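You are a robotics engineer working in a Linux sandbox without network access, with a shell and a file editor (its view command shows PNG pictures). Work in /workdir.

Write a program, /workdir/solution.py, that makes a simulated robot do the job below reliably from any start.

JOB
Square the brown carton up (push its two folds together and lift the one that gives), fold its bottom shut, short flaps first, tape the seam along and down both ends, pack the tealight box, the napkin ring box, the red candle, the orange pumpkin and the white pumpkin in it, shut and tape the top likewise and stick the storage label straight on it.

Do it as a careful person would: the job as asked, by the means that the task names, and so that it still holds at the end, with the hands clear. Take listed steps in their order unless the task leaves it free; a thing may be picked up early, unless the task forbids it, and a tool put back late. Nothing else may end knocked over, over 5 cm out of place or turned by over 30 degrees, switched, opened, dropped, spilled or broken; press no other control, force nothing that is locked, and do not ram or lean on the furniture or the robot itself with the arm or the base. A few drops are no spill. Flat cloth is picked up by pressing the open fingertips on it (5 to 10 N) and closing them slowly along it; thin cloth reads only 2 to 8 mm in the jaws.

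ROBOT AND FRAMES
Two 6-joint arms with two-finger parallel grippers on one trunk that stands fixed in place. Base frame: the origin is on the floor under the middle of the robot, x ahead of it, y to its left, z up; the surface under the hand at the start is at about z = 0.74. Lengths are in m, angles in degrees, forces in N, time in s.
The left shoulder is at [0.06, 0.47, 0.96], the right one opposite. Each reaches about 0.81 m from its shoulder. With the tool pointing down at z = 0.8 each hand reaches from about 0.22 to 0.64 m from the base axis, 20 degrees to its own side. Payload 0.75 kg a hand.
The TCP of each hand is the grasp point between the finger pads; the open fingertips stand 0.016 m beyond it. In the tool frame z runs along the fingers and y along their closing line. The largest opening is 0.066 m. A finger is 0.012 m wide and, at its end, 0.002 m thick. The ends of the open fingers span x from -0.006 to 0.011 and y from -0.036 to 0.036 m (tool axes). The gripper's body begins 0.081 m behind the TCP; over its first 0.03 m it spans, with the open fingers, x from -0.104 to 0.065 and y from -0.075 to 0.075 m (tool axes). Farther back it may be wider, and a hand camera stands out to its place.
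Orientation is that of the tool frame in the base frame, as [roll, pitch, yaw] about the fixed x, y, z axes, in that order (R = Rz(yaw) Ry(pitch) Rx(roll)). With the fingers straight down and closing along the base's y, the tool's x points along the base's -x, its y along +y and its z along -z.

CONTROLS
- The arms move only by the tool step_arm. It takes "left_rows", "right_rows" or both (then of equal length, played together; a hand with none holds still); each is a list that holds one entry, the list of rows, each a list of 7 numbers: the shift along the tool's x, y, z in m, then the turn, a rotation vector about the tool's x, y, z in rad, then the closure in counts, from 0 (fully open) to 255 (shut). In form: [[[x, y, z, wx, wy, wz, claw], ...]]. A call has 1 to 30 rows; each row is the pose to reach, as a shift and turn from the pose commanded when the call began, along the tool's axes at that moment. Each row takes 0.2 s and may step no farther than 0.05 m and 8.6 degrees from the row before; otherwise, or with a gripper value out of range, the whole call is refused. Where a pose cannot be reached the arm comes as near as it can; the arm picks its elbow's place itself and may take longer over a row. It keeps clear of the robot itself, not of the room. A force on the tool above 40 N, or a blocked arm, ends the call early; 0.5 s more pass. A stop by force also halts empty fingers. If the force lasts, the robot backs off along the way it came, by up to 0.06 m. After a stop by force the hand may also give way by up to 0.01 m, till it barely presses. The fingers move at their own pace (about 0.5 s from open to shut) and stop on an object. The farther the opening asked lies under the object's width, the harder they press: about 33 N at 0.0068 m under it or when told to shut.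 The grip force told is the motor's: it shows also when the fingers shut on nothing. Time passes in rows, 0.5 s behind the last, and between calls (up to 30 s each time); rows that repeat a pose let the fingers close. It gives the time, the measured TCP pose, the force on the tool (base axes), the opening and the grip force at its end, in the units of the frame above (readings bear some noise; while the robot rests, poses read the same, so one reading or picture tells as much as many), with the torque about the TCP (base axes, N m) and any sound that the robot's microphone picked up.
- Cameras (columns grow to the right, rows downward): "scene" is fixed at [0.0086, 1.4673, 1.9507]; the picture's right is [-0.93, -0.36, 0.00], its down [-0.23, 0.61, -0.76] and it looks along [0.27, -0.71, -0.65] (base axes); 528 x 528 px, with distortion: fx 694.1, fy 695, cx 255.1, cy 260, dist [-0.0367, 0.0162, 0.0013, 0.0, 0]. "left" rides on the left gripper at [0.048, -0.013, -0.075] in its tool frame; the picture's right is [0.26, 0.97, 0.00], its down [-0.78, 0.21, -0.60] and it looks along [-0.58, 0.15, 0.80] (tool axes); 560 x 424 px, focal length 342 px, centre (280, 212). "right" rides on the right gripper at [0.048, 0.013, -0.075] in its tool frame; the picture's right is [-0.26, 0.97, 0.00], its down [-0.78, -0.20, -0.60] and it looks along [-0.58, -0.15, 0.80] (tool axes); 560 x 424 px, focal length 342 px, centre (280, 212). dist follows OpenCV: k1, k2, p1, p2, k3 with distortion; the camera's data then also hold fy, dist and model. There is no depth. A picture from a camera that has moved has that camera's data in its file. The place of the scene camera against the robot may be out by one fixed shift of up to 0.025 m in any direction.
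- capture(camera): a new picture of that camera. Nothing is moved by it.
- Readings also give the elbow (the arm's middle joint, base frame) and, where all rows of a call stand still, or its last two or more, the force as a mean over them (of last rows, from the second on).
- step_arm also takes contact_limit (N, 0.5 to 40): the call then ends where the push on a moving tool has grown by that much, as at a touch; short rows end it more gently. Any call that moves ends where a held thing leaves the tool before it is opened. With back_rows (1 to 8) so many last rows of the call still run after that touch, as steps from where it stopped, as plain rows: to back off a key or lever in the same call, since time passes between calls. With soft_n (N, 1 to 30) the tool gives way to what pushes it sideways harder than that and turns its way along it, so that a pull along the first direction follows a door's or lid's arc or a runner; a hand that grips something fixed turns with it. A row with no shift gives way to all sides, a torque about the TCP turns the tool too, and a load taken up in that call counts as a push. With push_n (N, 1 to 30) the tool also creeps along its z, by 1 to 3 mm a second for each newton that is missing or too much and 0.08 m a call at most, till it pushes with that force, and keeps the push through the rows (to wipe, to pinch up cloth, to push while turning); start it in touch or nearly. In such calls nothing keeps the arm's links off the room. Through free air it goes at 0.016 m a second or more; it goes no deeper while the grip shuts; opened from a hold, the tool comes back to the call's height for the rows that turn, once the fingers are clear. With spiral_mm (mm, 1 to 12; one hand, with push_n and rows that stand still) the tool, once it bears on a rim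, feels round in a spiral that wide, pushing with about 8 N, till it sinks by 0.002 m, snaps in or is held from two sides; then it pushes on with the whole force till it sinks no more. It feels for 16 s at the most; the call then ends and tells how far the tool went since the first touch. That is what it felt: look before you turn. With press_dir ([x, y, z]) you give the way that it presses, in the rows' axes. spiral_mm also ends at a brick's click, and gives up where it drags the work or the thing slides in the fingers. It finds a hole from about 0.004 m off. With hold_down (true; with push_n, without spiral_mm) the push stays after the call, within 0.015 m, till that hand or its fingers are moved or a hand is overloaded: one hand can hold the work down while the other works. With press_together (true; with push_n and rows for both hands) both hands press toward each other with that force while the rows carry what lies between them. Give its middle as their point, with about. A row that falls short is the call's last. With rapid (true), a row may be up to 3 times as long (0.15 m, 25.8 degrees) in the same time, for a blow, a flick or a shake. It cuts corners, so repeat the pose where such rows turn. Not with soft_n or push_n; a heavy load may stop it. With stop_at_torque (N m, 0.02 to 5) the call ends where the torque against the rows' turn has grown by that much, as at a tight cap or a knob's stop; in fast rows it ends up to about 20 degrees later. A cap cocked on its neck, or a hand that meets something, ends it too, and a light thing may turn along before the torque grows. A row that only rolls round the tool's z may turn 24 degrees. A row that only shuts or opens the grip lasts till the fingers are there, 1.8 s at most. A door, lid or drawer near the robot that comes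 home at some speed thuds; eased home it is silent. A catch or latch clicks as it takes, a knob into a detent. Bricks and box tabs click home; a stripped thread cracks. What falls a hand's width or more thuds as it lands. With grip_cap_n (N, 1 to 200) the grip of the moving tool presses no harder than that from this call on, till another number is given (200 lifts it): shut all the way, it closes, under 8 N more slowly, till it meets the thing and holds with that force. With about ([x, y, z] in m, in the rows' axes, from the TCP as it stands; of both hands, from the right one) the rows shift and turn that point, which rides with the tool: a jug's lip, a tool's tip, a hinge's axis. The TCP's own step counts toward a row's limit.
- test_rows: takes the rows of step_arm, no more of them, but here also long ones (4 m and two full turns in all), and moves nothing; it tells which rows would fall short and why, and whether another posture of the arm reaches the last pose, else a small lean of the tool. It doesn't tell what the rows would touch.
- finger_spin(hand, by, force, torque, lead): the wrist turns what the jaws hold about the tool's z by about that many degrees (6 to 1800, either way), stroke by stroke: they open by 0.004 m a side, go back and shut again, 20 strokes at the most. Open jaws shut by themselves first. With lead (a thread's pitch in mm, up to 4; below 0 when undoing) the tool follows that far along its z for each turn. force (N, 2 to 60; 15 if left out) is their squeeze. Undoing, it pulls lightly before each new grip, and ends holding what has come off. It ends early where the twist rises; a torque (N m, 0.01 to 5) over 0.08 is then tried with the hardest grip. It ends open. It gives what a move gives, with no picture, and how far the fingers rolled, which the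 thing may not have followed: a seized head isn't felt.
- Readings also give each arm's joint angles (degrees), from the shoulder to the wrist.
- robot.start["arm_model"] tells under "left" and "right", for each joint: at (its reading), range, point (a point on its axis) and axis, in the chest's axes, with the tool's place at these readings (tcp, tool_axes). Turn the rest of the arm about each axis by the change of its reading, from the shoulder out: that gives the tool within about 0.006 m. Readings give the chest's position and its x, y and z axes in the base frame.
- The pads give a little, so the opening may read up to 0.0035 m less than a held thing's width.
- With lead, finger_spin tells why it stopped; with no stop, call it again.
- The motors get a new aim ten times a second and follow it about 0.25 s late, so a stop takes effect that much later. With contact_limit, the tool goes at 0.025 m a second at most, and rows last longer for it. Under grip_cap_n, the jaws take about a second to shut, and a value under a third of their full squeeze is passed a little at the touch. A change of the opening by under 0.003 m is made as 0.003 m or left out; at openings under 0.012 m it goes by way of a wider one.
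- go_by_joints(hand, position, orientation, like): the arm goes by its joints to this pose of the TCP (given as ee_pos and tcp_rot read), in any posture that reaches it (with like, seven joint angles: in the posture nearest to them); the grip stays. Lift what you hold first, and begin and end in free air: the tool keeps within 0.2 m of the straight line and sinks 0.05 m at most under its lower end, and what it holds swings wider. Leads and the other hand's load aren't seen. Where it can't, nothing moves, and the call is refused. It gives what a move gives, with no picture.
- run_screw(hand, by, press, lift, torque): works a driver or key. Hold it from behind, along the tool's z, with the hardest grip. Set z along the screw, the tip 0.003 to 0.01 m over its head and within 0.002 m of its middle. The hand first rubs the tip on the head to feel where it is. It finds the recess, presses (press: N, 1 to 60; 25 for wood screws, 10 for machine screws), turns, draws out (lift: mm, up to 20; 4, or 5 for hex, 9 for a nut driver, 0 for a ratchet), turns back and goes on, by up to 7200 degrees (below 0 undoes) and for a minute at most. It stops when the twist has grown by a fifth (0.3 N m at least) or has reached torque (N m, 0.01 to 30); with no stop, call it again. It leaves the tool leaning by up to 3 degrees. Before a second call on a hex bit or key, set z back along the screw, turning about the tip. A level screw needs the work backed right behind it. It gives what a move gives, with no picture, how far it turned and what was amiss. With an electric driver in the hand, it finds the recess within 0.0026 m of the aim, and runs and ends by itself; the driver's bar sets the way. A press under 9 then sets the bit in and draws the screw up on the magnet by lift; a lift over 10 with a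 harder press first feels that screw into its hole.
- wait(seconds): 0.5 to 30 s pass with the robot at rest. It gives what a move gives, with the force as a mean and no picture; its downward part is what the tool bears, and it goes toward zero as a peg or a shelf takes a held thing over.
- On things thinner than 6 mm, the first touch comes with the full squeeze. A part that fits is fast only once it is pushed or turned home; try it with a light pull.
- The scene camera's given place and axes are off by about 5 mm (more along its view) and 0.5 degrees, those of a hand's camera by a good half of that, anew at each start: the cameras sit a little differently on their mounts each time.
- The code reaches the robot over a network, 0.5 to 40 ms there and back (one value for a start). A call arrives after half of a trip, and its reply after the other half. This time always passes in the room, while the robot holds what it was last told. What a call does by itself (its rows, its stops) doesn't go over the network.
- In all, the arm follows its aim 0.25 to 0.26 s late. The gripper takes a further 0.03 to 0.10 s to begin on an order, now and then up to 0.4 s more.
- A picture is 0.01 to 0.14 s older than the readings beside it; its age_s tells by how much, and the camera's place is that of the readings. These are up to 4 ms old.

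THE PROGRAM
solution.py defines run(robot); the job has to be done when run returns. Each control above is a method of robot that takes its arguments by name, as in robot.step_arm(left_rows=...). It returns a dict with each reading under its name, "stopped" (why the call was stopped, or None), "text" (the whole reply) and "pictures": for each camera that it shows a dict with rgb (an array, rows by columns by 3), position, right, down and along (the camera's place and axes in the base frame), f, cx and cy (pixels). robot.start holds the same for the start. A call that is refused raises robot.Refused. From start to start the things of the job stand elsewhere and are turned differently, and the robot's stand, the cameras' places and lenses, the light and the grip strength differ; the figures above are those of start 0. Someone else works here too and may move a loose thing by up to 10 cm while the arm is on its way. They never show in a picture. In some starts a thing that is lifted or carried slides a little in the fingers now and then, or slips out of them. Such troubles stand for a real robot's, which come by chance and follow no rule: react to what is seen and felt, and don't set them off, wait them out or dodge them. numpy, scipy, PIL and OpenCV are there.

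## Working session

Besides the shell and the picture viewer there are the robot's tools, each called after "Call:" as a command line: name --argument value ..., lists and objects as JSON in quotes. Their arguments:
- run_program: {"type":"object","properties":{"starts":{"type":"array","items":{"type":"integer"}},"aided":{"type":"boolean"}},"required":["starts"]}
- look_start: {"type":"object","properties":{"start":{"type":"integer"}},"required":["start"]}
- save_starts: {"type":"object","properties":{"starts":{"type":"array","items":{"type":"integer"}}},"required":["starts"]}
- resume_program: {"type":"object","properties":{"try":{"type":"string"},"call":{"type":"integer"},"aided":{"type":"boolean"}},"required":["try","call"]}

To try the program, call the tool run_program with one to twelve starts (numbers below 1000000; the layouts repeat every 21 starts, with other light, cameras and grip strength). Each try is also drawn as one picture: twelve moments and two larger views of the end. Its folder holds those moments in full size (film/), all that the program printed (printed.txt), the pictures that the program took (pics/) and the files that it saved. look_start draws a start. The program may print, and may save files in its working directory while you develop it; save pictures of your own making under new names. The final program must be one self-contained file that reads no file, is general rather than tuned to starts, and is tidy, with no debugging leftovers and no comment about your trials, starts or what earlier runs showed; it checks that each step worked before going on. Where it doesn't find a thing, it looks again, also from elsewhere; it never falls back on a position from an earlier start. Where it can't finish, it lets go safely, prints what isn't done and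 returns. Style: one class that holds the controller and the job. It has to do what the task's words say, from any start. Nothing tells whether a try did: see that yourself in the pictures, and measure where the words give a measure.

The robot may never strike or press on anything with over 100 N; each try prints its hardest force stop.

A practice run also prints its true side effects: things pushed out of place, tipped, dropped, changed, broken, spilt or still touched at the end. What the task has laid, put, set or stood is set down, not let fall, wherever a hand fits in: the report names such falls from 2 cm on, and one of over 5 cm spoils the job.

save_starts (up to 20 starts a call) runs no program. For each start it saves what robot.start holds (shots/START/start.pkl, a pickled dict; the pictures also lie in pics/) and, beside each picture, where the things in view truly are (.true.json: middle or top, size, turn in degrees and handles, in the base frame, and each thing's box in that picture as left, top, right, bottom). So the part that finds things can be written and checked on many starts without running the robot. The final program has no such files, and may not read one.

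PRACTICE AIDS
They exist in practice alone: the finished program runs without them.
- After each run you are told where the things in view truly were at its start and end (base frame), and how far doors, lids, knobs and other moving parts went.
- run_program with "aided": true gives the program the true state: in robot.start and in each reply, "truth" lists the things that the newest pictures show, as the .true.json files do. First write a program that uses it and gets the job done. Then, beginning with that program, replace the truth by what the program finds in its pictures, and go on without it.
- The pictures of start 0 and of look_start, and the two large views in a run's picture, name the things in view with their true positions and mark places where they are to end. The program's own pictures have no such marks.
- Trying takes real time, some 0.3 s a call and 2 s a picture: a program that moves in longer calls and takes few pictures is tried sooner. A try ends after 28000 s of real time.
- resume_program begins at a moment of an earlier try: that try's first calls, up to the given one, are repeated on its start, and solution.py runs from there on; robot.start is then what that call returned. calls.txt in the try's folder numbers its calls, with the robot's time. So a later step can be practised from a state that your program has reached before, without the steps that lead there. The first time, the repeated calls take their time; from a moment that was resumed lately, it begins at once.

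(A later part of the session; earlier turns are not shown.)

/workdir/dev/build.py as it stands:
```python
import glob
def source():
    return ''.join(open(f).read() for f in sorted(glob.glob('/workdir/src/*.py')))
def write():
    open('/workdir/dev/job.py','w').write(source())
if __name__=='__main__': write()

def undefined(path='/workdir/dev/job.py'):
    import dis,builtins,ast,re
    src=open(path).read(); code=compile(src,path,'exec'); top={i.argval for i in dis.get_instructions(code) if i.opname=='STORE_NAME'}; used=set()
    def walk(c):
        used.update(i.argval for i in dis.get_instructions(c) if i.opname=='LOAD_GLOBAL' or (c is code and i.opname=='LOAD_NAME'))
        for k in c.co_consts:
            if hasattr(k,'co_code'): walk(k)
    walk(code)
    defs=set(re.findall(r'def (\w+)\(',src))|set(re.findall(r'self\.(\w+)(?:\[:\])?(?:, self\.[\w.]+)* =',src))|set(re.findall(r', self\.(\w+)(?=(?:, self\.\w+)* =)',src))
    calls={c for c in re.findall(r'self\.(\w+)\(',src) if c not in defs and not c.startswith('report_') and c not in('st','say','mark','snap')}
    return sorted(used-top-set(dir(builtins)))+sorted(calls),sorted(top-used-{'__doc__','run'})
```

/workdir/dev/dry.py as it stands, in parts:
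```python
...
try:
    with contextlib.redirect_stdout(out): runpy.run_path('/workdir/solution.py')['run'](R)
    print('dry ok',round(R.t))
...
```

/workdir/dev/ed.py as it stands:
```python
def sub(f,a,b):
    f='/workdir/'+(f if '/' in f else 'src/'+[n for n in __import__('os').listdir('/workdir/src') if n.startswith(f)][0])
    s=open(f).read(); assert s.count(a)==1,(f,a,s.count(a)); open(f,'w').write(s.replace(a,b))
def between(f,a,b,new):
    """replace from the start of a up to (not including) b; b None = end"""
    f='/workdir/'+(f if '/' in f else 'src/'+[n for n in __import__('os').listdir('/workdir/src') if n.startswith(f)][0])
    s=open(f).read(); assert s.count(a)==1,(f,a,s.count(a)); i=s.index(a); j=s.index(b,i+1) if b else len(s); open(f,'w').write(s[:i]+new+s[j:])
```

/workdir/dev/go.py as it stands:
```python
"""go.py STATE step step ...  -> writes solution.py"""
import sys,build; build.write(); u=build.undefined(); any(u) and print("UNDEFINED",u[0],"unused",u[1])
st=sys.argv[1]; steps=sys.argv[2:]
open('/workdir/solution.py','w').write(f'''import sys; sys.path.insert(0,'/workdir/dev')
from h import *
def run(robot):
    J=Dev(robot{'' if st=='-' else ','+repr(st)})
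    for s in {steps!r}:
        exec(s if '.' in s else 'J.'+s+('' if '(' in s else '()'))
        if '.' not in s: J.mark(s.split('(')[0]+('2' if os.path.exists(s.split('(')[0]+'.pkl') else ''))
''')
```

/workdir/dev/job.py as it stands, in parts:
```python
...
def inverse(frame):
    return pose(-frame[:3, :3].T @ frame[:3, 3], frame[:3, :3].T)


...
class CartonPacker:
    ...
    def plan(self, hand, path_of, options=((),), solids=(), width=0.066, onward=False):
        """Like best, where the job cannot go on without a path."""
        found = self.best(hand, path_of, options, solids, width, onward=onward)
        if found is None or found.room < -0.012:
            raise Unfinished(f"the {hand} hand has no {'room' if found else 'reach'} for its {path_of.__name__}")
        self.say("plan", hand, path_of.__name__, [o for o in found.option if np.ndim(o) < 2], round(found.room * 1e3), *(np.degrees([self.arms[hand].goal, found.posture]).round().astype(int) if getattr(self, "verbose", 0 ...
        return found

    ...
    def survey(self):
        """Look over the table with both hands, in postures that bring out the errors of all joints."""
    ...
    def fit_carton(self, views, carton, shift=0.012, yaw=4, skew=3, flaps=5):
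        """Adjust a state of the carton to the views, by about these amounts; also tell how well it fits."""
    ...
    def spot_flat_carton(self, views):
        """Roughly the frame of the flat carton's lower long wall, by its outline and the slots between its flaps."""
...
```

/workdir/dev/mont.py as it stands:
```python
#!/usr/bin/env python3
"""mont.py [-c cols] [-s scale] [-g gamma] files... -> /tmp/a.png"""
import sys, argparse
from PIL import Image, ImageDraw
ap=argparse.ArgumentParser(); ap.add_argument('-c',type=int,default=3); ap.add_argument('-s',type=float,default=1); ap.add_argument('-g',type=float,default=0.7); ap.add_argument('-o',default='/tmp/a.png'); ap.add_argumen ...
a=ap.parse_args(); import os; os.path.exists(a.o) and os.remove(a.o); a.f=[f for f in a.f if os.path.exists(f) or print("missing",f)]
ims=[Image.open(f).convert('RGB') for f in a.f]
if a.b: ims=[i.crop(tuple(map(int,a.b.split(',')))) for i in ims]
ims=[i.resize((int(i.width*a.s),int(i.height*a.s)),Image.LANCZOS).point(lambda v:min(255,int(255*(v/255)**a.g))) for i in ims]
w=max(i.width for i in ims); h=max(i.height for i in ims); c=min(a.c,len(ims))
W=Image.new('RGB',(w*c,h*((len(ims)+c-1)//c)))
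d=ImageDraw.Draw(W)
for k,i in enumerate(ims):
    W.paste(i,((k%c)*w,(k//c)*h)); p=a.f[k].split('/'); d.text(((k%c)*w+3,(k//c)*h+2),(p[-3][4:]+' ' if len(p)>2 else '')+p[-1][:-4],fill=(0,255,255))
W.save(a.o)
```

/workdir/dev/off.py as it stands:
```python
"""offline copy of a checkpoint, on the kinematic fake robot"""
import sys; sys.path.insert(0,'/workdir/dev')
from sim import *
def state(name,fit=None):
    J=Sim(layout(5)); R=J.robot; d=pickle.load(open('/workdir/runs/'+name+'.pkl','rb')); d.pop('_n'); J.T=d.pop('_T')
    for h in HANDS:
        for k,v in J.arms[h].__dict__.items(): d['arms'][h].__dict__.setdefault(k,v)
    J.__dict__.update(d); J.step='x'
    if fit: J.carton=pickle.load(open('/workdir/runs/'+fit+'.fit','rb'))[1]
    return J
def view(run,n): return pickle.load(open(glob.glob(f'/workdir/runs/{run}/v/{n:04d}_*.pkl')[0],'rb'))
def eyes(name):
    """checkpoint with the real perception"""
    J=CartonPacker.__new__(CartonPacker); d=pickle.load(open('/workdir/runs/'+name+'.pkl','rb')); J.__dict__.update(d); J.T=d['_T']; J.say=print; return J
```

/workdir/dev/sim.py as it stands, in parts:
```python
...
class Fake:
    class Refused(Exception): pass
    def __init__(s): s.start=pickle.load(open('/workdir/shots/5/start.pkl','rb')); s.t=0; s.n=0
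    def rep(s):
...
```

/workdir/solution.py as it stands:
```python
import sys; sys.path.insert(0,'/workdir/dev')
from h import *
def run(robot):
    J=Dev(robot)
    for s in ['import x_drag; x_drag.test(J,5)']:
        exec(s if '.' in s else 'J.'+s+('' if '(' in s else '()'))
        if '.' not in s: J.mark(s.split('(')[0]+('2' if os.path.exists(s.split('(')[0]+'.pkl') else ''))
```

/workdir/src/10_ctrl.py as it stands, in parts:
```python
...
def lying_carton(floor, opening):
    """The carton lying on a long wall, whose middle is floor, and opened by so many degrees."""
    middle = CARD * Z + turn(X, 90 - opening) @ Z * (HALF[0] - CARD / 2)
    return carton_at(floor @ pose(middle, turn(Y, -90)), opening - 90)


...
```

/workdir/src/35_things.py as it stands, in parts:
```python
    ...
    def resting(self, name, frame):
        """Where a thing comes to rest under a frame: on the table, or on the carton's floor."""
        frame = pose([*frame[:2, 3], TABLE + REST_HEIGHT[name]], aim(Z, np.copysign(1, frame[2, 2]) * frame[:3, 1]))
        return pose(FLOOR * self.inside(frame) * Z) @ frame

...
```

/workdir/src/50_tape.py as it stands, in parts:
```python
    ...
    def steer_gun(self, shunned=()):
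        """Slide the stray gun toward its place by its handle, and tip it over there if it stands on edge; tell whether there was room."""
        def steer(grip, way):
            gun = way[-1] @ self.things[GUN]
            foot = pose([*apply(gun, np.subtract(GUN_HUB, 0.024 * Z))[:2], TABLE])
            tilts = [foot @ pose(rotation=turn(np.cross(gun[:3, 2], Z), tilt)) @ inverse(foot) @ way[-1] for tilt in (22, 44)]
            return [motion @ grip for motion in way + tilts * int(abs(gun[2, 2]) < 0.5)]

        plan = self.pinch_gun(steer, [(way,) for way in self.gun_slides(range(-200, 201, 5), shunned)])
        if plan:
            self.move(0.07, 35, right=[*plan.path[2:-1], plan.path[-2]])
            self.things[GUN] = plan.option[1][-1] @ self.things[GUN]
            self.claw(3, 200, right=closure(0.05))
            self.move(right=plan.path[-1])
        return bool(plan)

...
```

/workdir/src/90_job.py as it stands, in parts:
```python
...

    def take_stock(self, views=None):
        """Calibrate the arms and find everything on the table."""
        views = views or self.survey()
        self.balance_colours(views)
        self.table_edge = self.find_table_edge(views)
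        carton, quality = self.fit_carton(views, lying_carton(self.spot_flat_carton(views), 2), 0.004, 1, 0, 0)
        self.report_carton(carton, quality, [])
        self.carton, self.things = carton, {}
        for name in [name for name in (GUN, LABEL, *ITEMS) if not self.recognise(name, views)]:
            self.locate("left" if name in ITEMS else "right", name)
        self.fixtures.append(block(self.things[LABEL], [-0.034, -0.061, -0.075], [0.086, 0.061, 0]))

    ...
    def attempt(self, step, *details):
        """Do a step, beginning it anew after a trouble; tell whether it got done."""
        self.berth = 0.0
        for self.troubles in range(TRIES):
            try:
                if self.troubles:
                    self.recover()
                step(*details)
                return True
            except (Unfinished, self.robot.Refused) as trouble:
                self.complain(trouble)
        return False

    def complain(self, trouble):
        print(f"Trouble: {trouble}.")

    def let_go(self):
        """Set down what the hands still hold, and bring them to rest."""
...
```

```bash
cd /workdir && cat src/60_pack.py src/70_label.py
```

```text
    # ---------------------------------------------------------------- packing

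    @staticmethod
    def item_grip(pitch, yaw, tilt=0):
        """Tool pose about an item's middle: pitched about the jaws' line, and tilted along it."""
        side = turn(Z, yaw) @ turn(Y, tilt)
        return pose(side @ Z * (0.007 + abs(tilt) / 3000), side @ turn(X, -pitch) @ aim(-Z, X))

    def inside(self, frame):
        """Whether a thing lies within the carton's walls."""
        return (np.abs(apply(inverse(self.carton.frame), frame[:3, 3])) < (*HALF, CREASE[0])).all()

    def ways_in(self, name, grip):
        """The choices for lowering an item, held with a grip, into the carton.

        The hand leans across the carton, so that its rail stays in the middle while its fingers reach one of two rows.
        """
        points, half = apply(grip, SHAPES[name][0][1]), SHAPES[name][0][1].max(0)
        outline = [point * [1, 1, 0] for point in block_points(-half, half) if name not in ROUND or np.hypot(*point[:2]) < half[0] + 0.001]
        packed = self.contents()
        walls = [block(frame, -half, half + 0.2 * X) for frame, half in carton_solids(self.carton)[:8]]

        def held(row, pitch):
            return turn(Y, -23 * row) @ turn(X, -pitch) @ aim(-Z, X)

        def lower(level, row, y, pitch):
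            rotation = held(row, pitch)
            bottom = FLOOR + 0.002 + level - CREASE[0] - (points @ rotation.T)[:, 2].min()
            return [self.carton.frame @ pose([0.035 * row, along, z], turned) for along, z, turned in (
                (min(y, 0), 0.19, held(row, 35)), (y, 0.1, rotation), (y, bottom + 0.02, rotation), (y, bottom, rotation))]

        def is_free(level, row, y):
            return clearance(apply(self.carton.frame @ pose([0.045 * row, y, level - 0.026], turn(Z, 90)), outline), packed) > -0.004

        def choices(places):
            free = [(level, row, y) for level, row, y in places if is_free(level, row, y) and not (level and is_free(0, row, y))]
            return self.packer, lower, [(*place, pitch) for place in free for pitch in (0, 10, 20, 25, 30, -6)
                                        if (held(place[1], pitch) @ grip[:3, 2])[2] > (0.86 if name in ROUND else 0.91)], packed + walls, 0.056

        usual = choices([(0, 1, y) for y in (0.06, 0.004, -0.054, -0.062)] if name in ROUND else [(0, -1, y) for y in (0.048, -0.05)])
        if usual[2] and (self.packer == "left" or self.can(*usual)):
            return usual
        beside, on_top = (choices(itertools.product([level], (-1, 1), np.arange(-0.07, 0.061, 0.01))) for level in (0, 0.04))
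        return beside if not packed or self.can(*beside) else on_top

    def ways_to_take(self, name):
        """The choices for taking an item squarely, with a grip that also fits into the carton."""
        def take(*angles):
            grip = self.things[name] @ self.item_grip(*angles)
            return [grip @ pose(-0.06 * Z), grip, pose(0.06 * Z) @ grip]

        plans = {pitch: self.best(*self.ways_in(name, inverse(self.item_grip(pitch, 90)))) for pitch in (0, 10, 20, 30, 40)}
        most = max(plan.room if plan else -1 for plan in plans.values())
        if most < -0.012:
            raise Unfinished(f"no free place for the {name} is within reach")
        pitches = [pitch for pitch, plan in plans.items() if plan and plan.room > min(most, 0) - 0.003]
        yaws = range(0, 360, 20) if name in ROUND else (90, -90)
        return self.packer, take, list(itertools.product(pitches, yaws)), self.room("table", name)

    def take_item(self, name, ways):
        """Grip an item in one of the ways that ways(name) gives, and tell the rest of that path."""
        hand = self.packer
        self.arms[hand].claw, self.arms[hand].point = OPEN, TIP * Z
        path = self.come_to(hand, name, lambda: self.begin(*ways(name))).path
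        self.move(0.06, exact=True, **{hand: path[1]})
        self.grasp(hand, name, 11)
        return path[2:]

    def ways_to_shift(self, name):
        """The choices for moving an item to a free spot near the packing arm.

        A box that can only be gripped askew is not lifted, but turned on the table to point more toward that arm.
        """
        hand, start, solids = self.packer, self.things[name], self.room("table", name)
        spots = [np.array([x, -SIDE[hand] * y, start[2, 3]])
                 for x in np.arange(self.table_edge + 0.07, 0.64, 0.03) for y in np.arange(0.17, 0.55, 0.03)]
        spots = [spot for spot in spots if np.linalg.norm(spot - SHOULDER[hand]) < 0.61 and clearance(spot[None], solids, 0.1) > 0.06]
        spots.sort(key=lambda spot: abs(np.linalg.norm(spot - start[:3, 3]) - 0.08))

        def shift(angles, spot=start[:3, 3], lift=0.001, yaw=0):
            grip = start @ self.item_grip(*angles)
            end = pose(spot, turn(Z, yaw)) @ pose(-start[:3, 3]) @ grip
            return [grip @ pose(-0.06 * Z), grip, pose(lift * Z) @ grip, pose(lift * Z) @ end, end]

        def askew(angles):
            return np.hypot(angles[1] % 180 - 90, angles[2]) * (name not in ROUND)

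        def turned(angles, share):
            home = apply(inverse(start @ pose(rotation=turn(Z, angles[1] + 90))), SHOULDER[hand])
            return angles, start[:3, 3], 0.001, share * np.degrees(np.arctan(home[1] / home[0]))

        grips = itertools.product((0, 20, 30, 40), range(0, 360, 10), (0,) if name in ROUND else (0, 12, -12, 22, -22, 26, -26))
        grips = sorted((grip for grip in grips if askew(grip) < 40), key=askew)
        square = self.best(hand, shift, [(grip,) for grip in grips if askew(grip) < 13], solids)
        if square and square.room > -0.008:
            return hand, shift, [(*square.option, spot, lift) for lift in (0.048, 0.002) for spot in spots[:10]], solids
        return hand, shift, [turned(grip, share) for shares in ((0.85, 0.5), (0.2,)) for grip in grips for share in shares], solids

    def shift_item(self, name):
        hand = self.packer
        self.move(0.08, exact=True, **{hand: self.take_item(name, self.ways_to_shift)})
        self.release(hand)
        self.move(**{hand: self.goal(hand) @ pose(-0.06 * Z)})

    def clear_way(self):
        """Bring items aside that the standing carton would cut off from the left hand."""
        if self.arms["left"].holds:
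            self.set_down("left")
        for name in 5 * ITEMS:
            way = np.linspace(SHOULDER["left"][:2], self.things[name][:2, 3])
            if np.linalg.norm(way - WORK_PLACE, axis=1).min() < 0.16:
                self.shift_item(name)

    def look_inside(self, name, near, within):
        """Look down into the open carton, bring its place up to date and tell whether an item shows in it, if only in the shade."""
        view = self.view_of("left", apply(self.carton.frame, -0.04 * Z), 0, 80, 0.36)
        carton, quality = self.fit_carton([view], self.carton, 0.005, 2, 0, 2)
        self.report_carton(carton, quality, [view])
        if quality < FAIR_FIT or gap(carton.frame, self.carton.frame)[0] > 0.004:
            self.see_carton(("left", "left"), skew=0)
        return any(self.recognise(name, [picture], near, within) and self.inside(self.things[name])
                   for picture in (view, altered(view, rgb=cv2.convertScaleAbs(view.rgb, alpha=2.2), tints=None)))

    def watch_carton(self, hand):
        """Station a hand where it has the carton in view and is out of the other one's way."""
        self.aim_camera(hand, self.carton.frame[:3, 3] + 0.06 * Z, 10, 45, 0.46)

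    def pack(self, name):
        """Take an item from the table, with the hand on its side, and set it down in a free place in the carton."""
        arm = self.arms[self.packer]
        if arm.holds and (self.troubles > 1 or not self.can(*self.ways_in(name, arm.grip))):
            self.set_down(self.packer)
        if not arm.holds:
            if self.troubles:
                if self.look_inside(name, self.carton.frame, 0.14):
                    return self.note_packed(name)
                self.locate(self.packer, name)
                self.rest(*HANDS)
            self.packer = "left" if self.things[name][1, 3] > 0.02 else "right"
            self.arrange("packing")
            self.watch_carton(OTHER[self.packer])
            for _ in range(3):
                if self.can(*self.ways_to_take(name)):
                    break
                self.shift_item(name)
            self.move(0.08, **{self.packer: self.take_item(name, self.ways_to_take)})
        else:
            self.see_carton([OTHER[self.packer]] * 2, skew=0)
            self.watch_carton(OTHER[self.packer])
        self.put_in(self.packer, name)

    def put_in(self, hand, name):
        """Set the item that a hand holds down in the carton."""
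        arm = self.arms[hand]
        plan = self.begin(*self.ways_in(name, arm.grip))
        path, row = plan.path, plan.option[1]
        self.check_carton(OTHER[hand])
        for tool in path[1:]:
            self.settle(hand)
            self.move(0.07, 30, **{hand: tool})
            self.st("in", hand[0])
            if self.tool(hand)[2, 3] > tool[2, 3] + 0.012:
                raise Unfinished(f"the {name} does not go down into the carton")
        if arm.width < ITEM_WIDTH[0]:
            raise Unfinished(f"the {name} is no longer in the hand")
        self.release(hand, min(arm.width + 0.013, 0.064))
        self.things[name] = pose(0.008 * row * self.carton.frame[:3, 0]) @ self.things[name]
        self.move(0.08, 30, **{hand: path[-2::-1]})
        if hand == "right":
            self.rest(hand)
        self.look_inside(name, self.things[name], 0.025)
        self.note_packed(name)

    def note_packed(self, name):
        self.packed[name] = inverse(self.carton.frame) @ self.things.pop(name)

    # ---------------------------------------------------------------- the label

    @staticmethod
    def label_grip(yaw):
        """The label's frame in the hand that has pinched its end."""
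        return inverse(at_tip([-0.043, 0, 0], turn(Y, -DROOP) @ turn(Z, yaw) @ aim(X, Z)))

    def fetch_label(self):
        """Pinch the label's free end and peel it off its feeder."""
        arm = self.arms["right"]

        def peel(yaw, pitch):
            rotation = turn(Y, pitch) @ turn(Z, yaw) @ aim(X, Z)
            return [self.things[LABEL] @ at_tip([x, 0, z], rotation)
                    for x, z in ((-0.1, 0.03), (-0.07, 0), (-0.044, -0.003), (-0.045, 0.004), (-0.055, 0.015), (-0.1, 0.13))]

        arm.claw, arm.point = OPEN, TIP * Z
        yaws = [yaw for yaw in (0, -12, 12, -22, 22, -30, 30) if self.can(*self.ways_to_lay(self.label_grip(yaw + 5)))]
        options = list(itertools.product(yaws, (35, 40, 45, 50, 56)))
        plan = self.come_to("right", LABEL, lambda: self.begin("right", peel, options, self.room(LABEL), 0.022))
        self.feeder = self.things[LABEL]
        self.claw(right=closure(0.022))
        for tool in plan.path[1:3]:
            self.move(0.04, exact=True, right=tool)
        self.claw(4, 200, right=SHUT)
        self.say("nip", arm.width)
        self.move(0.02, right=plan.path[3])
        self.grasp("right", LABEL, 200)
        arm.grip = self.label_grip(plan.option[0])
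        self.move(0.04, right=plan.path[4:])

    def see_label(self, expected, slope, spread):
        """The label's frame, if the left camera finds its outline and its white face near an expected one."""
        views = []
        for bearing in (0, 25):
            views.append(self.view_of("left", expected[:3, 3], bearing, slope, 0.25))
            frame, quality = self.fit_thing(LABEL, views, expected, spread)
            white = self.top_view(views, frame, (0.055, 0.036), 0.002, lambda view: self.tint(view, "white"))[0].mean()
            self.report_label(f"white {white:.2f}", quality, frame, views)
            if quality + white > 1:
                return frame
        return None

    def label_place(self, aside):
        """Frame of the label on the top, along the seam and so far beside it."""
        return self.carton.frame @ pose([-aside, 0, TOP], turn(Z, 90))

    def ready_to_dab(self, aside):
        """Bring the left hand beside the label's place; gives a function that presses so far along from the label's middle."""
        def bear(x, lean):
            return [self.label_place(aside) @ at_tip([x, 0, z], turn(Y, lean) @ aim(-Z, -Y)) for z in (0.035, 0.014, 0.004)]

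        def sweep(lean):
            return [bear(x, lean)[0] for x in (0.09, -0.047)]

        def dab(x):
            self.move(0.06, pushes={"left": 0 * Z}, left=[self.shifted("left", 0.01 * Z), bear(x, lean)[1]])
            self.move(0.03, pushes={"left": -8 * Z}, left=[bear(x, lean)[2]] * 3)

        self.arms["left"].claw, self.arms["left"].point = closure(0.045), TIP * Z
        lean, = self.begin("left", sweep, [(35,), (43,), (51,)]).option
        self.check_carton("left")
        return dab

    def ways_to_lay(self, grip):
        """The choices for laying the label, held with a grip, on one half of the top."""
        def lay(aside):
            return [self.label_place(aside) @ at_tip([x, 0, z], turn(Y, pitch + DROOP), -0.043 * X) @ inverse(grip) for x, z, pitch in (
                (-0.028, 0.11, 20), (-0.028, 0.07, 20), (-0.031, 0.05, 25), (-0.036, 0.025, 38), (-0.038, 0.012, 47),
                (-0.08, 0.012, 47), (-0.095, 0.06, 56))]

        return "right", lay, [(-0.044,), (0.044,)], self.room("carton")

    def lay_label(self):
        """Lay the label on the top and hold it down while the fingers leave it."""
        if self.label_aside is not None:
            return
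        arm = self.arms["right"]
        self.see_carton(("left", "left"), skew=0, flaps=0)
        if not arm.holds:
            self.arrange("folding")
            self.fetch_label()
        self.begin(*self.ways_to_lay(arm.grip))
        frame = self.see_label(self.tool("right") @ arm.grip, 55, (0.003, 0.006, 0, 0, 0, 0.12))
        if frame is None:
            arm.holds, self.things[LABEL] = None, self.feeder
            raise Unfinished("the label is not in the hand")
        arm.grip = inverse(self.tool("right")) @ frame
        plan = self.plan(*self.ways_to_lay(arm.grip), onward=True)
        path, dab = plan.path, self.ready_to_dab(*plan.option)
        self.move(0.05, exact=True, right=path[:2])
        self.move(0.03, 20, right=path[2:5])
        self.report_label("laid")
        dab(0.017)
        self.release("right", 0.017)
        self.things[LABEL], self.label_aside = self.label_place(*plan.option), plan.option[0]
        self.move(0.03, right=path[5:])
        self.report_label("left")
        self.move(0.06, pushes={"left": 0 * Z}, left=self.shifted("left", 0.03 * Z))

    def smooth_label(self):
        """Press the label on all over, and see that it lies straight."""
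        self.rest("right")
        if self.troubles:
            self.see_carton(("left", "left"), skew=0, flaps=0)
        dab, wanted = self.ready_to_dab(self.label_aside), self.label_place(self.label_aside)
        for x in (0.047, 0.03, 0, -0.03, -0.047):
            dab(x)
        self.move(0.06, pushes={"left": 0 * Z}, left=self.shifted("left", 0.03 * Z))
        frame = self.see_label(wanted, 70, (0.008, 0.008, 0.001, 0, 0, 0.1))
        if frame is None or gap(frame, wanted)[1] > 8:
            raise Unfinished("the label is not straight on the top")
```

```bash
cd /workdir/dev && cat >> build.py <<'E'

def final(path='/workdir/solution.py'):
    import re,ast
    src=source()
    src=re.sub(r'(?m)^ +(?:(?:if|for) [^\n:]*: )?self\.(?:say|st|report_\w+)\(.*\)\n','',src)
    src=re.sub(r'(?s)    def felt\(.*?\n\n(?=    def )','',src)
    for a,b in (('def take_stock(self, views=None):','def take_stock(self):'),('views = views or self.survey()','views = self.survey()'),
                ('                self.complain(trouble)\n','                print(f"Trouble: {trouble}.")\n'),('    def complain(self, trouble):\n        print(f"Trouble: {trouble}.")\n\n',''),
                ('        carton, quality = self.fit_carton(views, lying_carton(self.spot_flat_carton(views), 2), 0.004, 1, 0, 0)\n        self.carton, self.things = carton, {}\n',
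                 '        self.carton = self.fit_carton(views, lying_carton(self.spot_flat_carton(views), 2), 0.004, 1, 0, 0)[0]\n        self.things = {}\n')):
        assert src.count(a)==1,a; src=src.replace(a,b)
    for f in ast.walk(ast.parse(src)):
        if isinstance(f,ast.FunctionDef):
            N=[n for n in ast.walk(f) if isinstance(n,ast.Name)]
            u=({n.id for n in N if isinstance(n.ctx,ast.Store)}|{a.arg for a in f.args.args})-{n.id for n in N if isinstance(n.ctx,ast.Load)}-{'_'}
            if u: print('unused in',f.name,u)
            if len(re.findall(r'\b'+f.name+r'\b',src))<2 and f.name not in('run','__init__'): print('never called',f.name)
    open(path,'w').write(src); print(len(src.splitlines()),'lines',undefined(path))
E
sed -i "s/^if __name__=='__main__': write()$//" build.py; python3 -c "import build; build.write(); build.final('/tmp/final.py')"; (timeout 500 python3 x_t.py 1 21 23 37 > /tmp/o1 2>&1 &  STEPS=work timeout 500 python3 sim.py 0 5 > /tmp/o2 2>&1; wait); wc -l /tmp/o1; grep -E "drag|[^k] [0-9]+$|Error" /tmp/o1 | cut -c1-260; cut -c1-400 /tmp/o2
```

```text
2528 lines ([], [])
15 /tmp/o1
21 s 2 [ 0.41 -0.35] yaw -62 0.15/107 drag3:50 0.17/107 drag3:50 0.11/107 drag3:50 0.21/107 pinch1:9 0.06/92 pinch1:7 0.01/93 pinch1:8 0.01/93 pinch1:8 0.01/93 pinch1:8 0.01/93 the tape gun is not back in its place 114
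23 s 3 [ 0.59 -0.29] yaw 41 0.18/90 pinch1:15 0.03/90 pinch1:15 0.03/90 pinch1:15 0.03/90 pinch1:15 0.03/90 pinch1:15 0.03/90 pinch1:15 0.03/90 pinch1:15 0.03/90 pinch1:15 0.03/90 the tape gun is not back in its place 12
23 s 3 [ 0.55 -0.52] yaw 29 0.08/90 pinch1:15 0.03/90 pinch1:15 0.03/90 pinch1:15 0.03/90 pinch1:15 0.03/90 pinch1:15 0.03/90 pinch1:15 0.03/90 pinch1:15 0.03/90 pinch1:15 0.03/90 the tape gun is not back in its place 12
23 s 4 [ 0.4  -0.65] yaw -127 0.18/119 pinch1:50 0.04/102 pinch1:50 0.04/102 pinch1:50 0.04/102 pinch1:50 0.04/102 pinch1:50 0.04/102 pinch1:50 0.04/102 pinch1:50 0.04/102 pinch1:50 0.04/102 the tape gun is not back in its place 11
37 s 1 [ 0.55 -0.03] yaw -122 0.19/177 the left hand has no room for its drag 4
37 2 3 [ 0.43 -0.43] yaw -111 0.24/145 pinch1:15 0.03/90 pinch1:15 0.03/90 pinch1:15 0.03/90 pinch1:15 0.03/90 pinch1:15 0.03/90 pinch1:15 0.03/90 pinch1:15 0.03/90 pinch1:15 0.03/90 the tape gun is not back in its place 25
37 2 3 [ 0.44 -0.65] yaw 94 0.47/111 pinch1:15 0.03/90 pinch1:15 0.03/90 pinch1:15 0.03/90 pinch1:15 0.03/90 pinch1:15 0.03/90 pinch1:15 0.03/90 pinch1:15 0.03/90 pinch1:15 0.03/90 the tape gun is not back in its place 15
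0 ok t=205 calls=108 cpu=12 {'T': '|fingers do not find the table|fingers do not find the table|fingers do not find the table|fingers do not find the table|fingers do not find the table|fingers do not find the table|fingers do not find the table|fingers do not find the table'}
5 ok t=224 calls=120 cpu=13 {'T': '|fingers do not find the table|fingers do not find the table|fingers do not find the table|fingers do not find the table|fingers do not find the table|fingers do not find the table|fingers do not find the table|fingers do not find the table'}
```

```bash
cd /workdir/dev && python3 - <<'E'
from ed import *
sub('50','self.things[GUN] = plan.option[1][-1] @ self.things[GUN]','self.things[GUN] = self.resting(GUN, plan.path[-2] @ inverse(plan.path[1]) @ self.things[GUN])')
E
grep -n -i "feel\|def attempt\|sim.py" sim.py off.py | cut -c1-200; sed -n '/^class /,$p' sim.py | grep -n "def " | cut -c1-150
```

```text
sim.py:1:"""kinematic run of job steps with ideal perception: sim.py [-v] layouts... ; STEPS env = comma list"""
3:    def __init__(s): s.start=pickle.load(open('/workdir/shots/5/start.pkl','rb')); s.t=0; s.n=0
4:    def rep(s):
10:    def step_arm(s,**k):
17:    def wait(s,seconds): s.t+=seconds; return s.rep()
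18:    def go_by_joints(s,**k): return s.rep()
20:    def __init__(s,L):
25:    def say(s,*a):
32:    def st(s,*a): pass
33:    def see_carton(s,hands=HANDS,**k):
36:    def look(s,h): return None
37:    def play(s,tracks,*a,**k):
46:def layout(n):
51:def one(n):
```

```bash
cd /workdir/dev && sed -n '22,75p' sim.py | cut -c1-300; grep -n "feel" off.py h.py | cut -c1-200
```

```text
    def go_by_joints(s,**k): return s.rep()
class Sim(CartonPacker):
    def __init__(s,L):
        R=Fake(); R.J=s; super().__init__(R); s.worst={}; s.verbose=os.environ.get("Q")
        for h in HANDS: s.jump(h,np.radians(SURVEY[0]))
        s.table_edge=L['edge']; s.carton=lying_carton(L['flat'],2); s.things={k:L[k] for k in SHAPES if k in L}
        s.fixtures.append(block(s.things[LABEL], [-0.034, -0.061, -0.075], [0.086, 0.061, 0])); s.gun_home=L[GUN]
    def say(s,*a):
        print(*[round(float(x),3) if isinstance(x,(float,np.floating)) else x for x in a])
        if a[0]=='plan' and a[4]<4 and a[2] not in('roll','up'): s.worst[a[2]]=min(a[4],s.worst.get(a[2],99))
        if a[0]=='work place' and len(a[5])>1: s.worst[a[5]]='%.0f,%.0f,%d'%(a[1]*100,a[2]*100,a[3])
        if a[0]=='plan' and a[2] in('roll','up'): s.worst[a[2]]=s.worst.get(a[2],'')+' '+','.join(str(x) for x in a[3])+':%d'%a[4]
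        if a[0]=='tuck': s.worst['tuck']=s.worst.get('tuck','')+' %.0f'%a[2]
        if a[0]=='gain' and a[2]>.015: s.worst['g']=s.worst.get('g','')+' %s%.0f'%(a[1][0],a[2]*1e3)
    def st(s,*a): pass
    def see_carton(s,hands=HANDS,**k):
        for h,b in zip(hands,(-35,25)): s.aim_camera(h,s.carton.frame[:3,3]+.02*Z,b,50,.37)
        return []
    def look(s,h): return None
    def play(s,tracks,*a,**k):
        super().play(tracks,*a,**k)
        if s.arms['right'].holds==GUN and 'right' in tracks:
            for q in tracks['right']:
                T=s.tool_at('right',q)
                if apply(T,s.arms['right'].point)[2]>.8 and abs(T[2,2])>.4: s.worst['twist']=max(s.worst.get('twist',0),round(float(abs(T[2,2])),2))
        m=s.margin('left',s.arms['left'].goal,s.arm_solids('right'),s.arms['left'].width)
        if m<.004: print('ARMS',round(m*1e3)); s.worst['arms_'+s.step]=min(round(m*1e3),s.worst.get('arms_'+s.step,99))
exec(open('/workdir/dev/sim_stubs.py').read())
def layout(n):
    f=f'/workdir/dev/cal/layout{n}.pkl'
    if not os.path.exists(f):
        J,V,T=cal([r for r in RUNS if r.endswith(f'start{n}')][0]); L={k:true_frame(T,k) for k in [GUN,LABEL,*ITEMS]+['flat']}; L[GUN]=L[GUN]@pose(-.006*X); L['edge']=J.find_table_edge(V); pickle.dump(L,open(f,'wb'))
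    return pickle.load(open(f,'rb'))
def one(n):
    out=io.StringIO(); t=time.time(); J=Sim(layout(n)); res='ok'
    with contextlib.redirect_stdout(out):
        try:
            for J.step in os.environ.get('STEPS',ALL).split(';'): print('##',J.step); eval('J.'+J.step+('' if '(' in J.step else '()'))
        except Unfinished as e: res=f'FAIL {J.step}: {e}'; res+=' @'+' '.join(f'{f.name}:{f.lineno}' for f in traceback.extract_tb(e.__traceback__)[2:5])
    return (out.getvalue() if '-v' in sys.argv else '')+f'{n} {res} t={J.robot.t:.0f} calls={J.robot.n} cpu={time.time()-t:.0f} {J.worst}'
if __name__=='__main__':
    from multiprocessing import Pool
    for r in Pool(2).imap(one,[int(a) for a in sys.argv[1:] if a[0]!='-'] or [int(r.split('start')[1]) for r in RUNS]): print(r)
```

```bash
cd /workdir/dev && grep -n "feel" sim_stubs.py | cut -c1-200
```

```text
2:def feel(s,way,most,*hands): s.move(**{h:s.shifted(h,way*most*.4) for h in hands})
3:Sim.feel=feel; Sim.mark=lambda *a:0
```

```bash
cd /workdir/dev && sed -i '2s/$/; return True/' sim_stubs.py && python3 -c "import build; build.write()"; (timeout 500 python3 x_t.py 1 23 37 > /tmp/o1 2>&1 &  STEPS=work timeout 500 python3 sim.py 0 5 > /tmp/o2 2>&1; wait); wc -l /tmp/o1; grep -E "drag|[^k] [0-9]+$|Error" /tmp/o1 | cut -c1-200; cut -c1-300 /tmp/o2; python3 go.py - 'J.LETGO=1' 'J.work()'
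```

```text
9 /tmp/o1
23 s 2 [ 0.41 -0.35] yaw -62 0.14/107 drag3:47 0.06/107 pinch1:10 0.06/17 pinch1:23 0.00/2 ok 25
37 2 0 [ 0.5  -0.11] yaw -139 0.11/138 drag3:22 0.01/138 drag3:24 0.09/138 pinch1:22 0.08/36 pinch1:20 0.00/6 ok 14
multiprocessing.pool.RemoteTraceback: 
"""
Traceback (most recent call last):
  File "/workdir/dev/sim.py", line 59, in one
    for J.step in os.environ.get('STEPS',ALL).split(';'): print('##',J.step); eval('J.'+J.step+('' if '(' in J.step else '()'))
                                                                              ~~~~^^^^^^^^^^^^^^^^^^^^^^^^^^^^^^^^^^^^^^^^^^^^^
  File "<string>", line 1, in <module>
  File "/workdir/dev/job.py", line 2574, in work
    while steps and self.attempt(*steps[0][1:]):
                    ~~~~~~~~~~~~^^^^^^^^^^^^^^^
  File "/workdir/dev/job.py", line 2546, in attempt
    step(*details)
    ~~~~^^^^^^^^^^
  File "/workdir/dev/job.py", line 2507, in seal
    self.tape_seam()
    ~~~~~~~~~~~~~~^^
  File "/workdir/dev/job.py", line 2015, in tape_seam
    self.ready_gun()
    ~~~~~~~~~~~~~~^^
  File "/workdir/dev/job.py", line 1999, in ready_gun
    self.fetch_gun()
    ~~~~~~~~~~~~~~^^
  File "/workdir/dev/job.py", line 1808, in fetch_gun
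    plan = self.come_to("right", GUN, lambda: self.begin("right", take, GUN_TURNS, self.room(GUN)))
  File "/workdir/dev/job.py", line 1281, in come_to
    self.locate(hand, name)
    ~~~~~~~~~~~^^^^^^^^^^^^
  File "/workdir/dev/job.py", line 1266, in locate
    if self.recognise(name, views, last, within) and (len(views) > 1 or gap(self.things[name], last)[0] < 0.04):
       ~~~~~~~~~~~~~~^^^^^^^^^^^^^^^^^^^^^^^^^^^
  File "/workdir/dev/job.py", line 1244, in recognise
    frame, quality = self.fit_thing(name, views, frame, lie=lie)
                     ~~~~~~~~~~~~~~^^^^^^^^^^^^^^^^^^^^^^^^^^^^^
TypeError: <lambda>() got an unexpected keyword argument 'lie'
"""

The above exception was the direct cause of the following exception:

Traceback (most recent call last):
  File "/workdir/dev/sim.py", line 64, in <module>
    for r in Pool(2).imap(one,[int(a) for a in sys.argv[1:] if a[0]!='-'] or [int(r.split('start')[1]) for r in RUNS]): print(r)
             ~~~~~~~~~~~~^^^^^^^^^^^^^^^^^^^^^^^^^^^^^^^^^^^^^^^^^^^^^^^^^^^^^^^^^^^^^^^^^^^^^^^^^^^^^^^^^^^^^^^^^^^^^
TypeError: <lambda>() got an unexpected keyword argument 'lie'
```

```bash
cd /workdir/dev && grep -n "fit_thing\|spot" sim_stubs.py | cut -c1-260
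```

```text
5:Sim.spot=lambda s,name,views,lie,near=None,*a:(near,2)
6:Sim.fit_thing=lambda s,name,views,frame,*a:(frame,.6)
23:Sim.fit_thing=lambda s,name,views,frame,*a:(frame,.41)
```

```bash
cd /workdir/dev && sed -i 's/Sim.fit_thing=lambda s,name,views,frame,\*a:/Sim.fit_thing=lambda s,name,views,frame,*a,**k:/' sim_stubs.py; STEPS=work timeout 560 python3 sim.py 0 5 10 16 2>&1 | tail -8 | cut -c1-300
```

```text
0 ok t=919 calls=472 cpu=71 {'ft': '39,-5,37', 'arms_work': 3, 'lift': 2, 'up': ' 76:50 76:32', 'roll': ' 80,0,0:38 65,0,15:17', 'tuck': ' 56 57', 'lay': 2, 'twist': 0.43, 'pft': '38,-3,38', 'lower': -1}
5 ok t=939 calls=484 cpu=78 {'ft': '38,-6,35', 'arms_work': 3, 'twist': 0.43, 'up': ' 76:50 76:50', 'roll': ' 80,0,0:38 65,0,15:17', 'tuck': ' 57 56', 'pft': '38,-3,38', 'lower': -1}
10 ok t=908 calls=467 cpu=59 {'ft': '36,-6,35', 'arms_work': 3, 'up': ' 76:50 76:49', 'roll': ' 80,0,0:38 65,0,15:17', 'tuck': ' 57 54', 'pft': '36,-4,38', 'lower': -1, 'twist': 0.42}
16 ok t=999 calls=509 cpu=106 {'ft': '34,1,43', 'arms_work': 3, 'g': ' t25 f26 p32 p32 p32 p32 p32 f32', 'take': -2, 'twist': 0.42, 'up': ' 76:50 76:24', 'roll': ' 75,0,0:42 65,0,15:17', 'tuck': ' 68 60', 'lay': -1, 'pft': '34,1,43', 'lower': -1}
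```

```bash
cd /workdir/dev && python3 -c "import build; build.final()"
```

```text
2528 lines ([], [])
```

Call:
run_program --starts '[41,42]'

```text
start 41: the program ran to its end; ended at 3392 s after 1610 calls; force stops 0; side effects: none; picture: runs/106_start41/film.png
truly, at the start (base frame, m): brown carton middle [0.45, 0.135, 0.742], turned -90.0 degrees; tealight box middle [0.621, 0.337, 0.758], turned -147.0 degrees; brown carton inside top [0.4, 0.135, 0.828], turned -90.0 degrees; napkin ring box middle [0.518, 0.45, 0.76], turned 21.0 degrees; red candle middle [0.526, 0.321, 0.761], turned 33.0 degrees; orange pumpkin middle [0.339, 0.296, 0.762], turned 121.0 degrees; white pumpkin middle [0.316, 0.523, 0.762], turned -29.0 degrees; storage label middle [0.675, -0.29, 0.815], turned -90.0 degrees; brown carton back bottom flap middle [0.351, -0.035, 0.752], turned to 0.0 degrees (shut 90.0, open 0.0); brown carton right bottom flap middle [0.355, -0.07, 0.745], turned to -0.0 degrees (shut 90.0, open 0.0); brown carton back wall middle [0.45, -0.035, 0.752], turned to 178.0 degrees (shut 90.0, open 0.0); brown carton right wall middle [0.45, -0.07, 0.745], turned to 2.0 degrees (shut 90.0, open 0.0); brown carton front bottom flap middle [0.351, 0.135, 0.742], turned to 0.0 degrees (shut 90.0, open 0.0); brown carton left bottom flap middle [0.355, 0.17, 0.749], turned to 0.0 degrees (shut 90.0, open 0.0); brown carton left wall middle [0.45, 0.17, 0.749], turned to 2.0 degrees (shut 90.0, open 0.0); brown carton back top flap middle [0.549, -0.035, 0.752], turned to 0.0 degrees (shut 90.0, open 0.0)
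truly, at the end (base frame, m): brown carton middle [0.435, 0.038, 0.797], turned -64.0 degrees; storage label middle [0.675, -0.29, 0.815], turned -90.0 degrees; brown carton right top flap middle [0.393, -0.074, 0.849], turned to 90.0 degrees (shut 90.0, open 0.0); brown carton right wall middle [0.413, -0.112, 0.797], turned to 87.8 degrees (shut 90.0, open 0.0); brown carton left top flap middle [0.325, 0.068, 0.849], turned to 90.0 degrees (shut 90.0, open 0.0); brown carton left wall middle [0.304, 0.106, 0.797], turned to 87.8 degrees (shut 90.0, open 0.0); brown carton back top flap middle [0.321, -0.025, 0.853], turned to 90.2 degrees (shut 90.0, open 0.0)
truly, parts that move: brown carton back bottom flap turns from 90 (shut) to 0 (open) degrees: 0 at the start, 0 to 90.3 on the way, 90 at the end; brown carton right bottom flap turns from 90 (shut) to 0 (open) degrees: -0 at the start, -0 to 126.8 on the way, 89.7 at the end; brown carton back wall turns from 90 (shut) to 0 (open) degrees: 178 at the start, 46 to 178 on the way, 92.2 at the end; brown carton right wall turns from 90 (shut) to 0 (open) degrees: 2 at the start, 2 to 134 on the way, 87.8 at the end; brown carton front bottom flap turns from 90 (shut) to 0 (open) degrees: 0 at the start, 0 to 90.3 on the way, 90 at the end; brown carton left bottom flap turns from 90 (shut) to 0 (open) degrees: 0 at the start, 0 to 126.7 on the way, 89.7 at the end; brown carton left wall turns from 90 (shut) to 0 (open) degrees: 2 at the start, 2 to 134 on the way, 87.8 at the end; brown carton back top flap turns from 90 (shut) to 0 (open) degrees: 0 at the start, -2.4 to 90.3 on the way, 90.2 at the end
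Trouble: the tape does not cover the seam and both ends.
Trouble: no tape comes off the roll.
Trouble: a move fell short: stopped in row 26 (right hand): the held thing left the tool; the commanded pose is now the measured one.
Trouble: the tape gun is not back in its place.
Trouble: the tape gun is not back in its place.
Trouble: the tape gun is not back in its place.
Trouble: the tape gun is not back in its place.
Trouble: the tape gun is not back in its place.
Not done: tape the top and put the gun back; lay the label on; press the label on; bring the hands clear.

start 42: the program ran to its end; ended at 1321 s after 759 calls; force stops 0; side effects: none; picture: runs/106_start42/film.png
truly, at the start (base frame, m): brown carton middle [0.428, 0.234, 0.742], turned -93.0 degrees; tealight box middle [0.667, 0.209, 0.758], turned 122.0 degrees; brown carton inside top [0.378, 0.236, 0.828], turned -93.0 degrees; napkin ring box middle [0.525, 0.462, 0.76], turned 131.0 degrees; red candle middle [0.642, 0.418, 0.761], turned 70.0 degrees; orange pumpkin middle [0.35, 0.408, 0.762], turned -89.0 degrees; white pumpkin middle [0.342, 0.518, 0.762], turned -148.0 degrees; storage label middle [0.709, -0.255, 0.815], turned -104.0 degrees; brown carton back bottom flap middle [0.321, 0.069, 0.752], turned to 0.0 degrees (shut 90.0, open 0.0); brown carton back wall middle [0.42, 0.064, 0.752], turned to 178.0 degrees (shut 90.0, open 0.0); brown carton left bottom flap middle [0.335, 0.273, 0.749], turned to 0.0 degrees (shut 90.0, open 0.0); brown carton front bottom flap middle [0.329, 0.239, 0.742], turned to 0.0 degrees (shut 90.0, open 0.0); brown carton back top flap middle [0.519, 0.06, 0.752], turned to 0.0 degrees (shut 90.0, open 0.0); brown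 carton left wall middle [0.429, 0.269, 0.749], turned to 2.0 degrees (shut 90.0, open 0.0); brown carton front top flap middle [0.526, 0.229, 0.742], turned to 0.0 degrees (shut 90.0, open 0.0); brown carton left top flap middle [0.524, 0.265, 0.749], turned to 0.0 degrees (shut 90.0, open 0.0)
truly, at the end (base frame, m): brown carton middle [0.444, 0.027, 0.797], turned -52.0 degrees; storage label middle [0.41, -0.001, 0.855], turned 38.0 degrees; red tape gun middle [0.482, -0.251, 0.769], turned 10.0 degrees; brown carton right top flap middle [0.425, -0.09, 0.849], turned to 90.0 degrees (shut 90.0, open 0.0); brown carton right wall middle [0.452, -0.123, 0.797], turned to 89.2 degrees (shut 90.0, open 0.0); brown carton back top flap middle [0.343, -0.055, 0.853], turned to 90.2 degrees (shut 90.0, open 0.0); brown carton back wall middle [0.309, -0.082, 0.797], turned to 90.8 degrees (shut 90.0, open 0.0); brown carton left top flap middle [0.328, 0.035, 0.849], turned to 90.0 degrees (shut 90.0, open 0.0); brown carton left wall middle [0.301, 0.069, 0.797], turned to 89.2 degrees (shut 90.0, open 0.0)
truly, parts that move: brown carton back bottom flap turns from 90 (shut) to 0 (open) degrees: 0 at the start, 0 to 90.3 on the way, 90 at the end; brown carton back wall turns from 90 (shut) to 0 (open) degrees: 178 at the start, 45 to 178 on the way, 90.8 at the end; brown carton left bottom flap turns from 90 (shut) to 0 (open) degrees: 0 at the start, 0 to 132 on the way, 89.7 at the end; brown carton front bottom flap turns from 90 (shut) to 0 (open) degrees: 0 at the start, 0 to 90.3 on the way, 90 at the end; brown carton back top flap turns from 90 (shut) to 0 (open) degrees: 0 at the start, -2.5 to 90.3 on the way, 90.2 at the end; brown carton left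 wall turns from 90 (shut) to 0 (open) degrees: 2 at the start, 2 to 135 on the way, 89.2 at the end; brown carton front top flap turns from 90 (shut) to 0 (open) degrees: 0 at the start, 0 to 90.3 on the way, 90.3 at the end; brown carton left top flap turns from 90 (shut) to 0 (open) degrees: 0 at the start, 0 to 128.3 on the way, 90 at the end
The carton is packed, taped and labelled.
```

View /workdir/runs/106_start41/film.png

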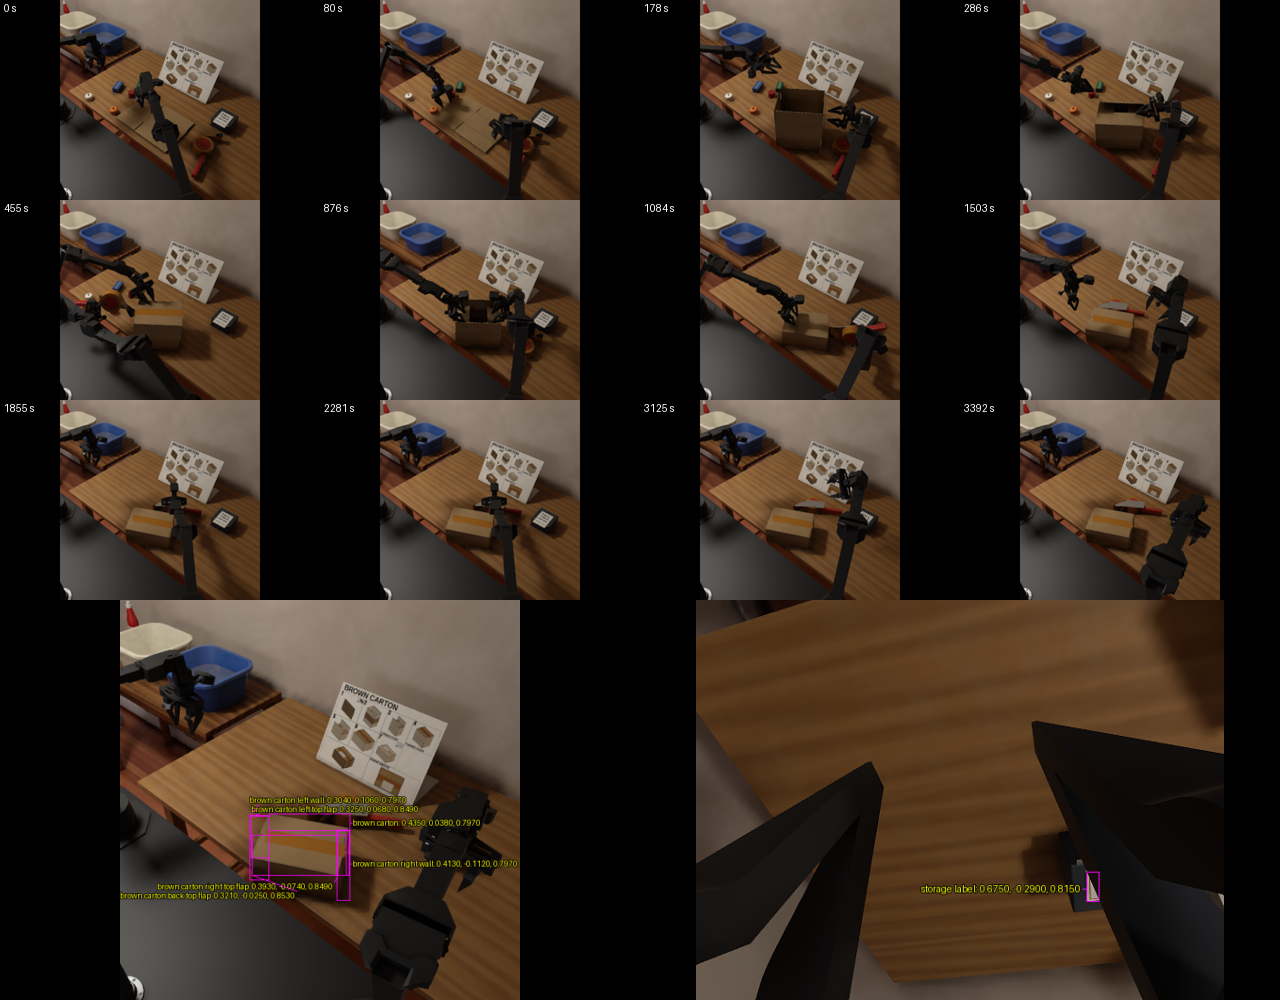

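```bash
cd /workdir/runs/106_start41; ls; ls pics | wc -l; ls pics | grep png | tr '\n' ' ' | cut -c1-600; ls film; grep -c capture calls.txt
```

```text
calls.txt
film
film.png
pics
printed.txt
solution.py
408
000_left.png 000_right.png 000_scene.png 006_left.png 007_right.png 010_left.png 011_right.png 015_left.png 016_right.png 019_left.png 020_right.png 024_left.png 025_right.png 028_left.png 029_right.png 033_left.png 034_right.png 037_left.png 038_right.png 042_left.png 043_right.png 047_left.png 050_right.png 054_left.png 055_right.png 1008_right.png 1022_right.png 1025_right.png 102_left.png 1039_right.png 1059_left.png 105_right.png 1062_left.png 1066_right.png 1069_right.png 1083_right.png 1098_right.png 109_left.png 1101_right.png 1115_right.png 1129_right.png 112_right.png 1144_right.png 
00_0s.png
01_80s.png
02_178s.png
03_286s.png
04_455s.png
05_876s.png
06_1084s.png
07_1503s.png
08_1855s.png
09_2281s.png
10_3125s.png
11_3392s.png
201
```

```bash
cd /workdir/runs/106_start41; ls pics | grep png | sort -n | awk -F_ '$1>580 && $1<1070' | sed 's/.png//; s/_left/L/; s/_right/R/' | tr '\n' ' '; echo; grep -n go_by calls.txt | awk '{print $1,$2}' | cut -d: -f2 | tr '\n' '|'
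```

```text
607L 610R 616L 617R 628L 631R 634R 636R 647L 650L 653L 656L 663L 766R 769L 772R 775L 778R 781L 784R 792L 796L 799R 801R 811L 814L 817L 820L 825L 888L 891L 894L 897L 909L 912L 916R 919R 922R 935R 949R 962R 976R 990R 993R 1008R 1022R 1025R 1039R 1059L 1062L 1066R 1069R 
1 1.1|2 3.4|731 1246.9|732 1247.6|821 1411.4|822 1412.1|842 1471.8|843 1472.6|844 1473.3|845 1474.0|989 1863.3|990 1864.1|1139 2217.2|1140 2217.9|1294 2598.7|1295 2599.4|1452 3001.9|1453 3002.6|1604 3379.9|1605 3380.6|
```

```bash
cd /workdir/dev; P=../runs/106_start41/pics; python3 mont.py -c 4 -s 0.62 $P/769_left.png $P/772_right.png $P/775_left.png $P/778_right.png $P/781_left.png $P/784_right.png $P/919_right.png $P/935_right.png $P/949_right.png $P/962_right.png $P/976_right.png $P/1008_right.png
```

```text
(no output)
```

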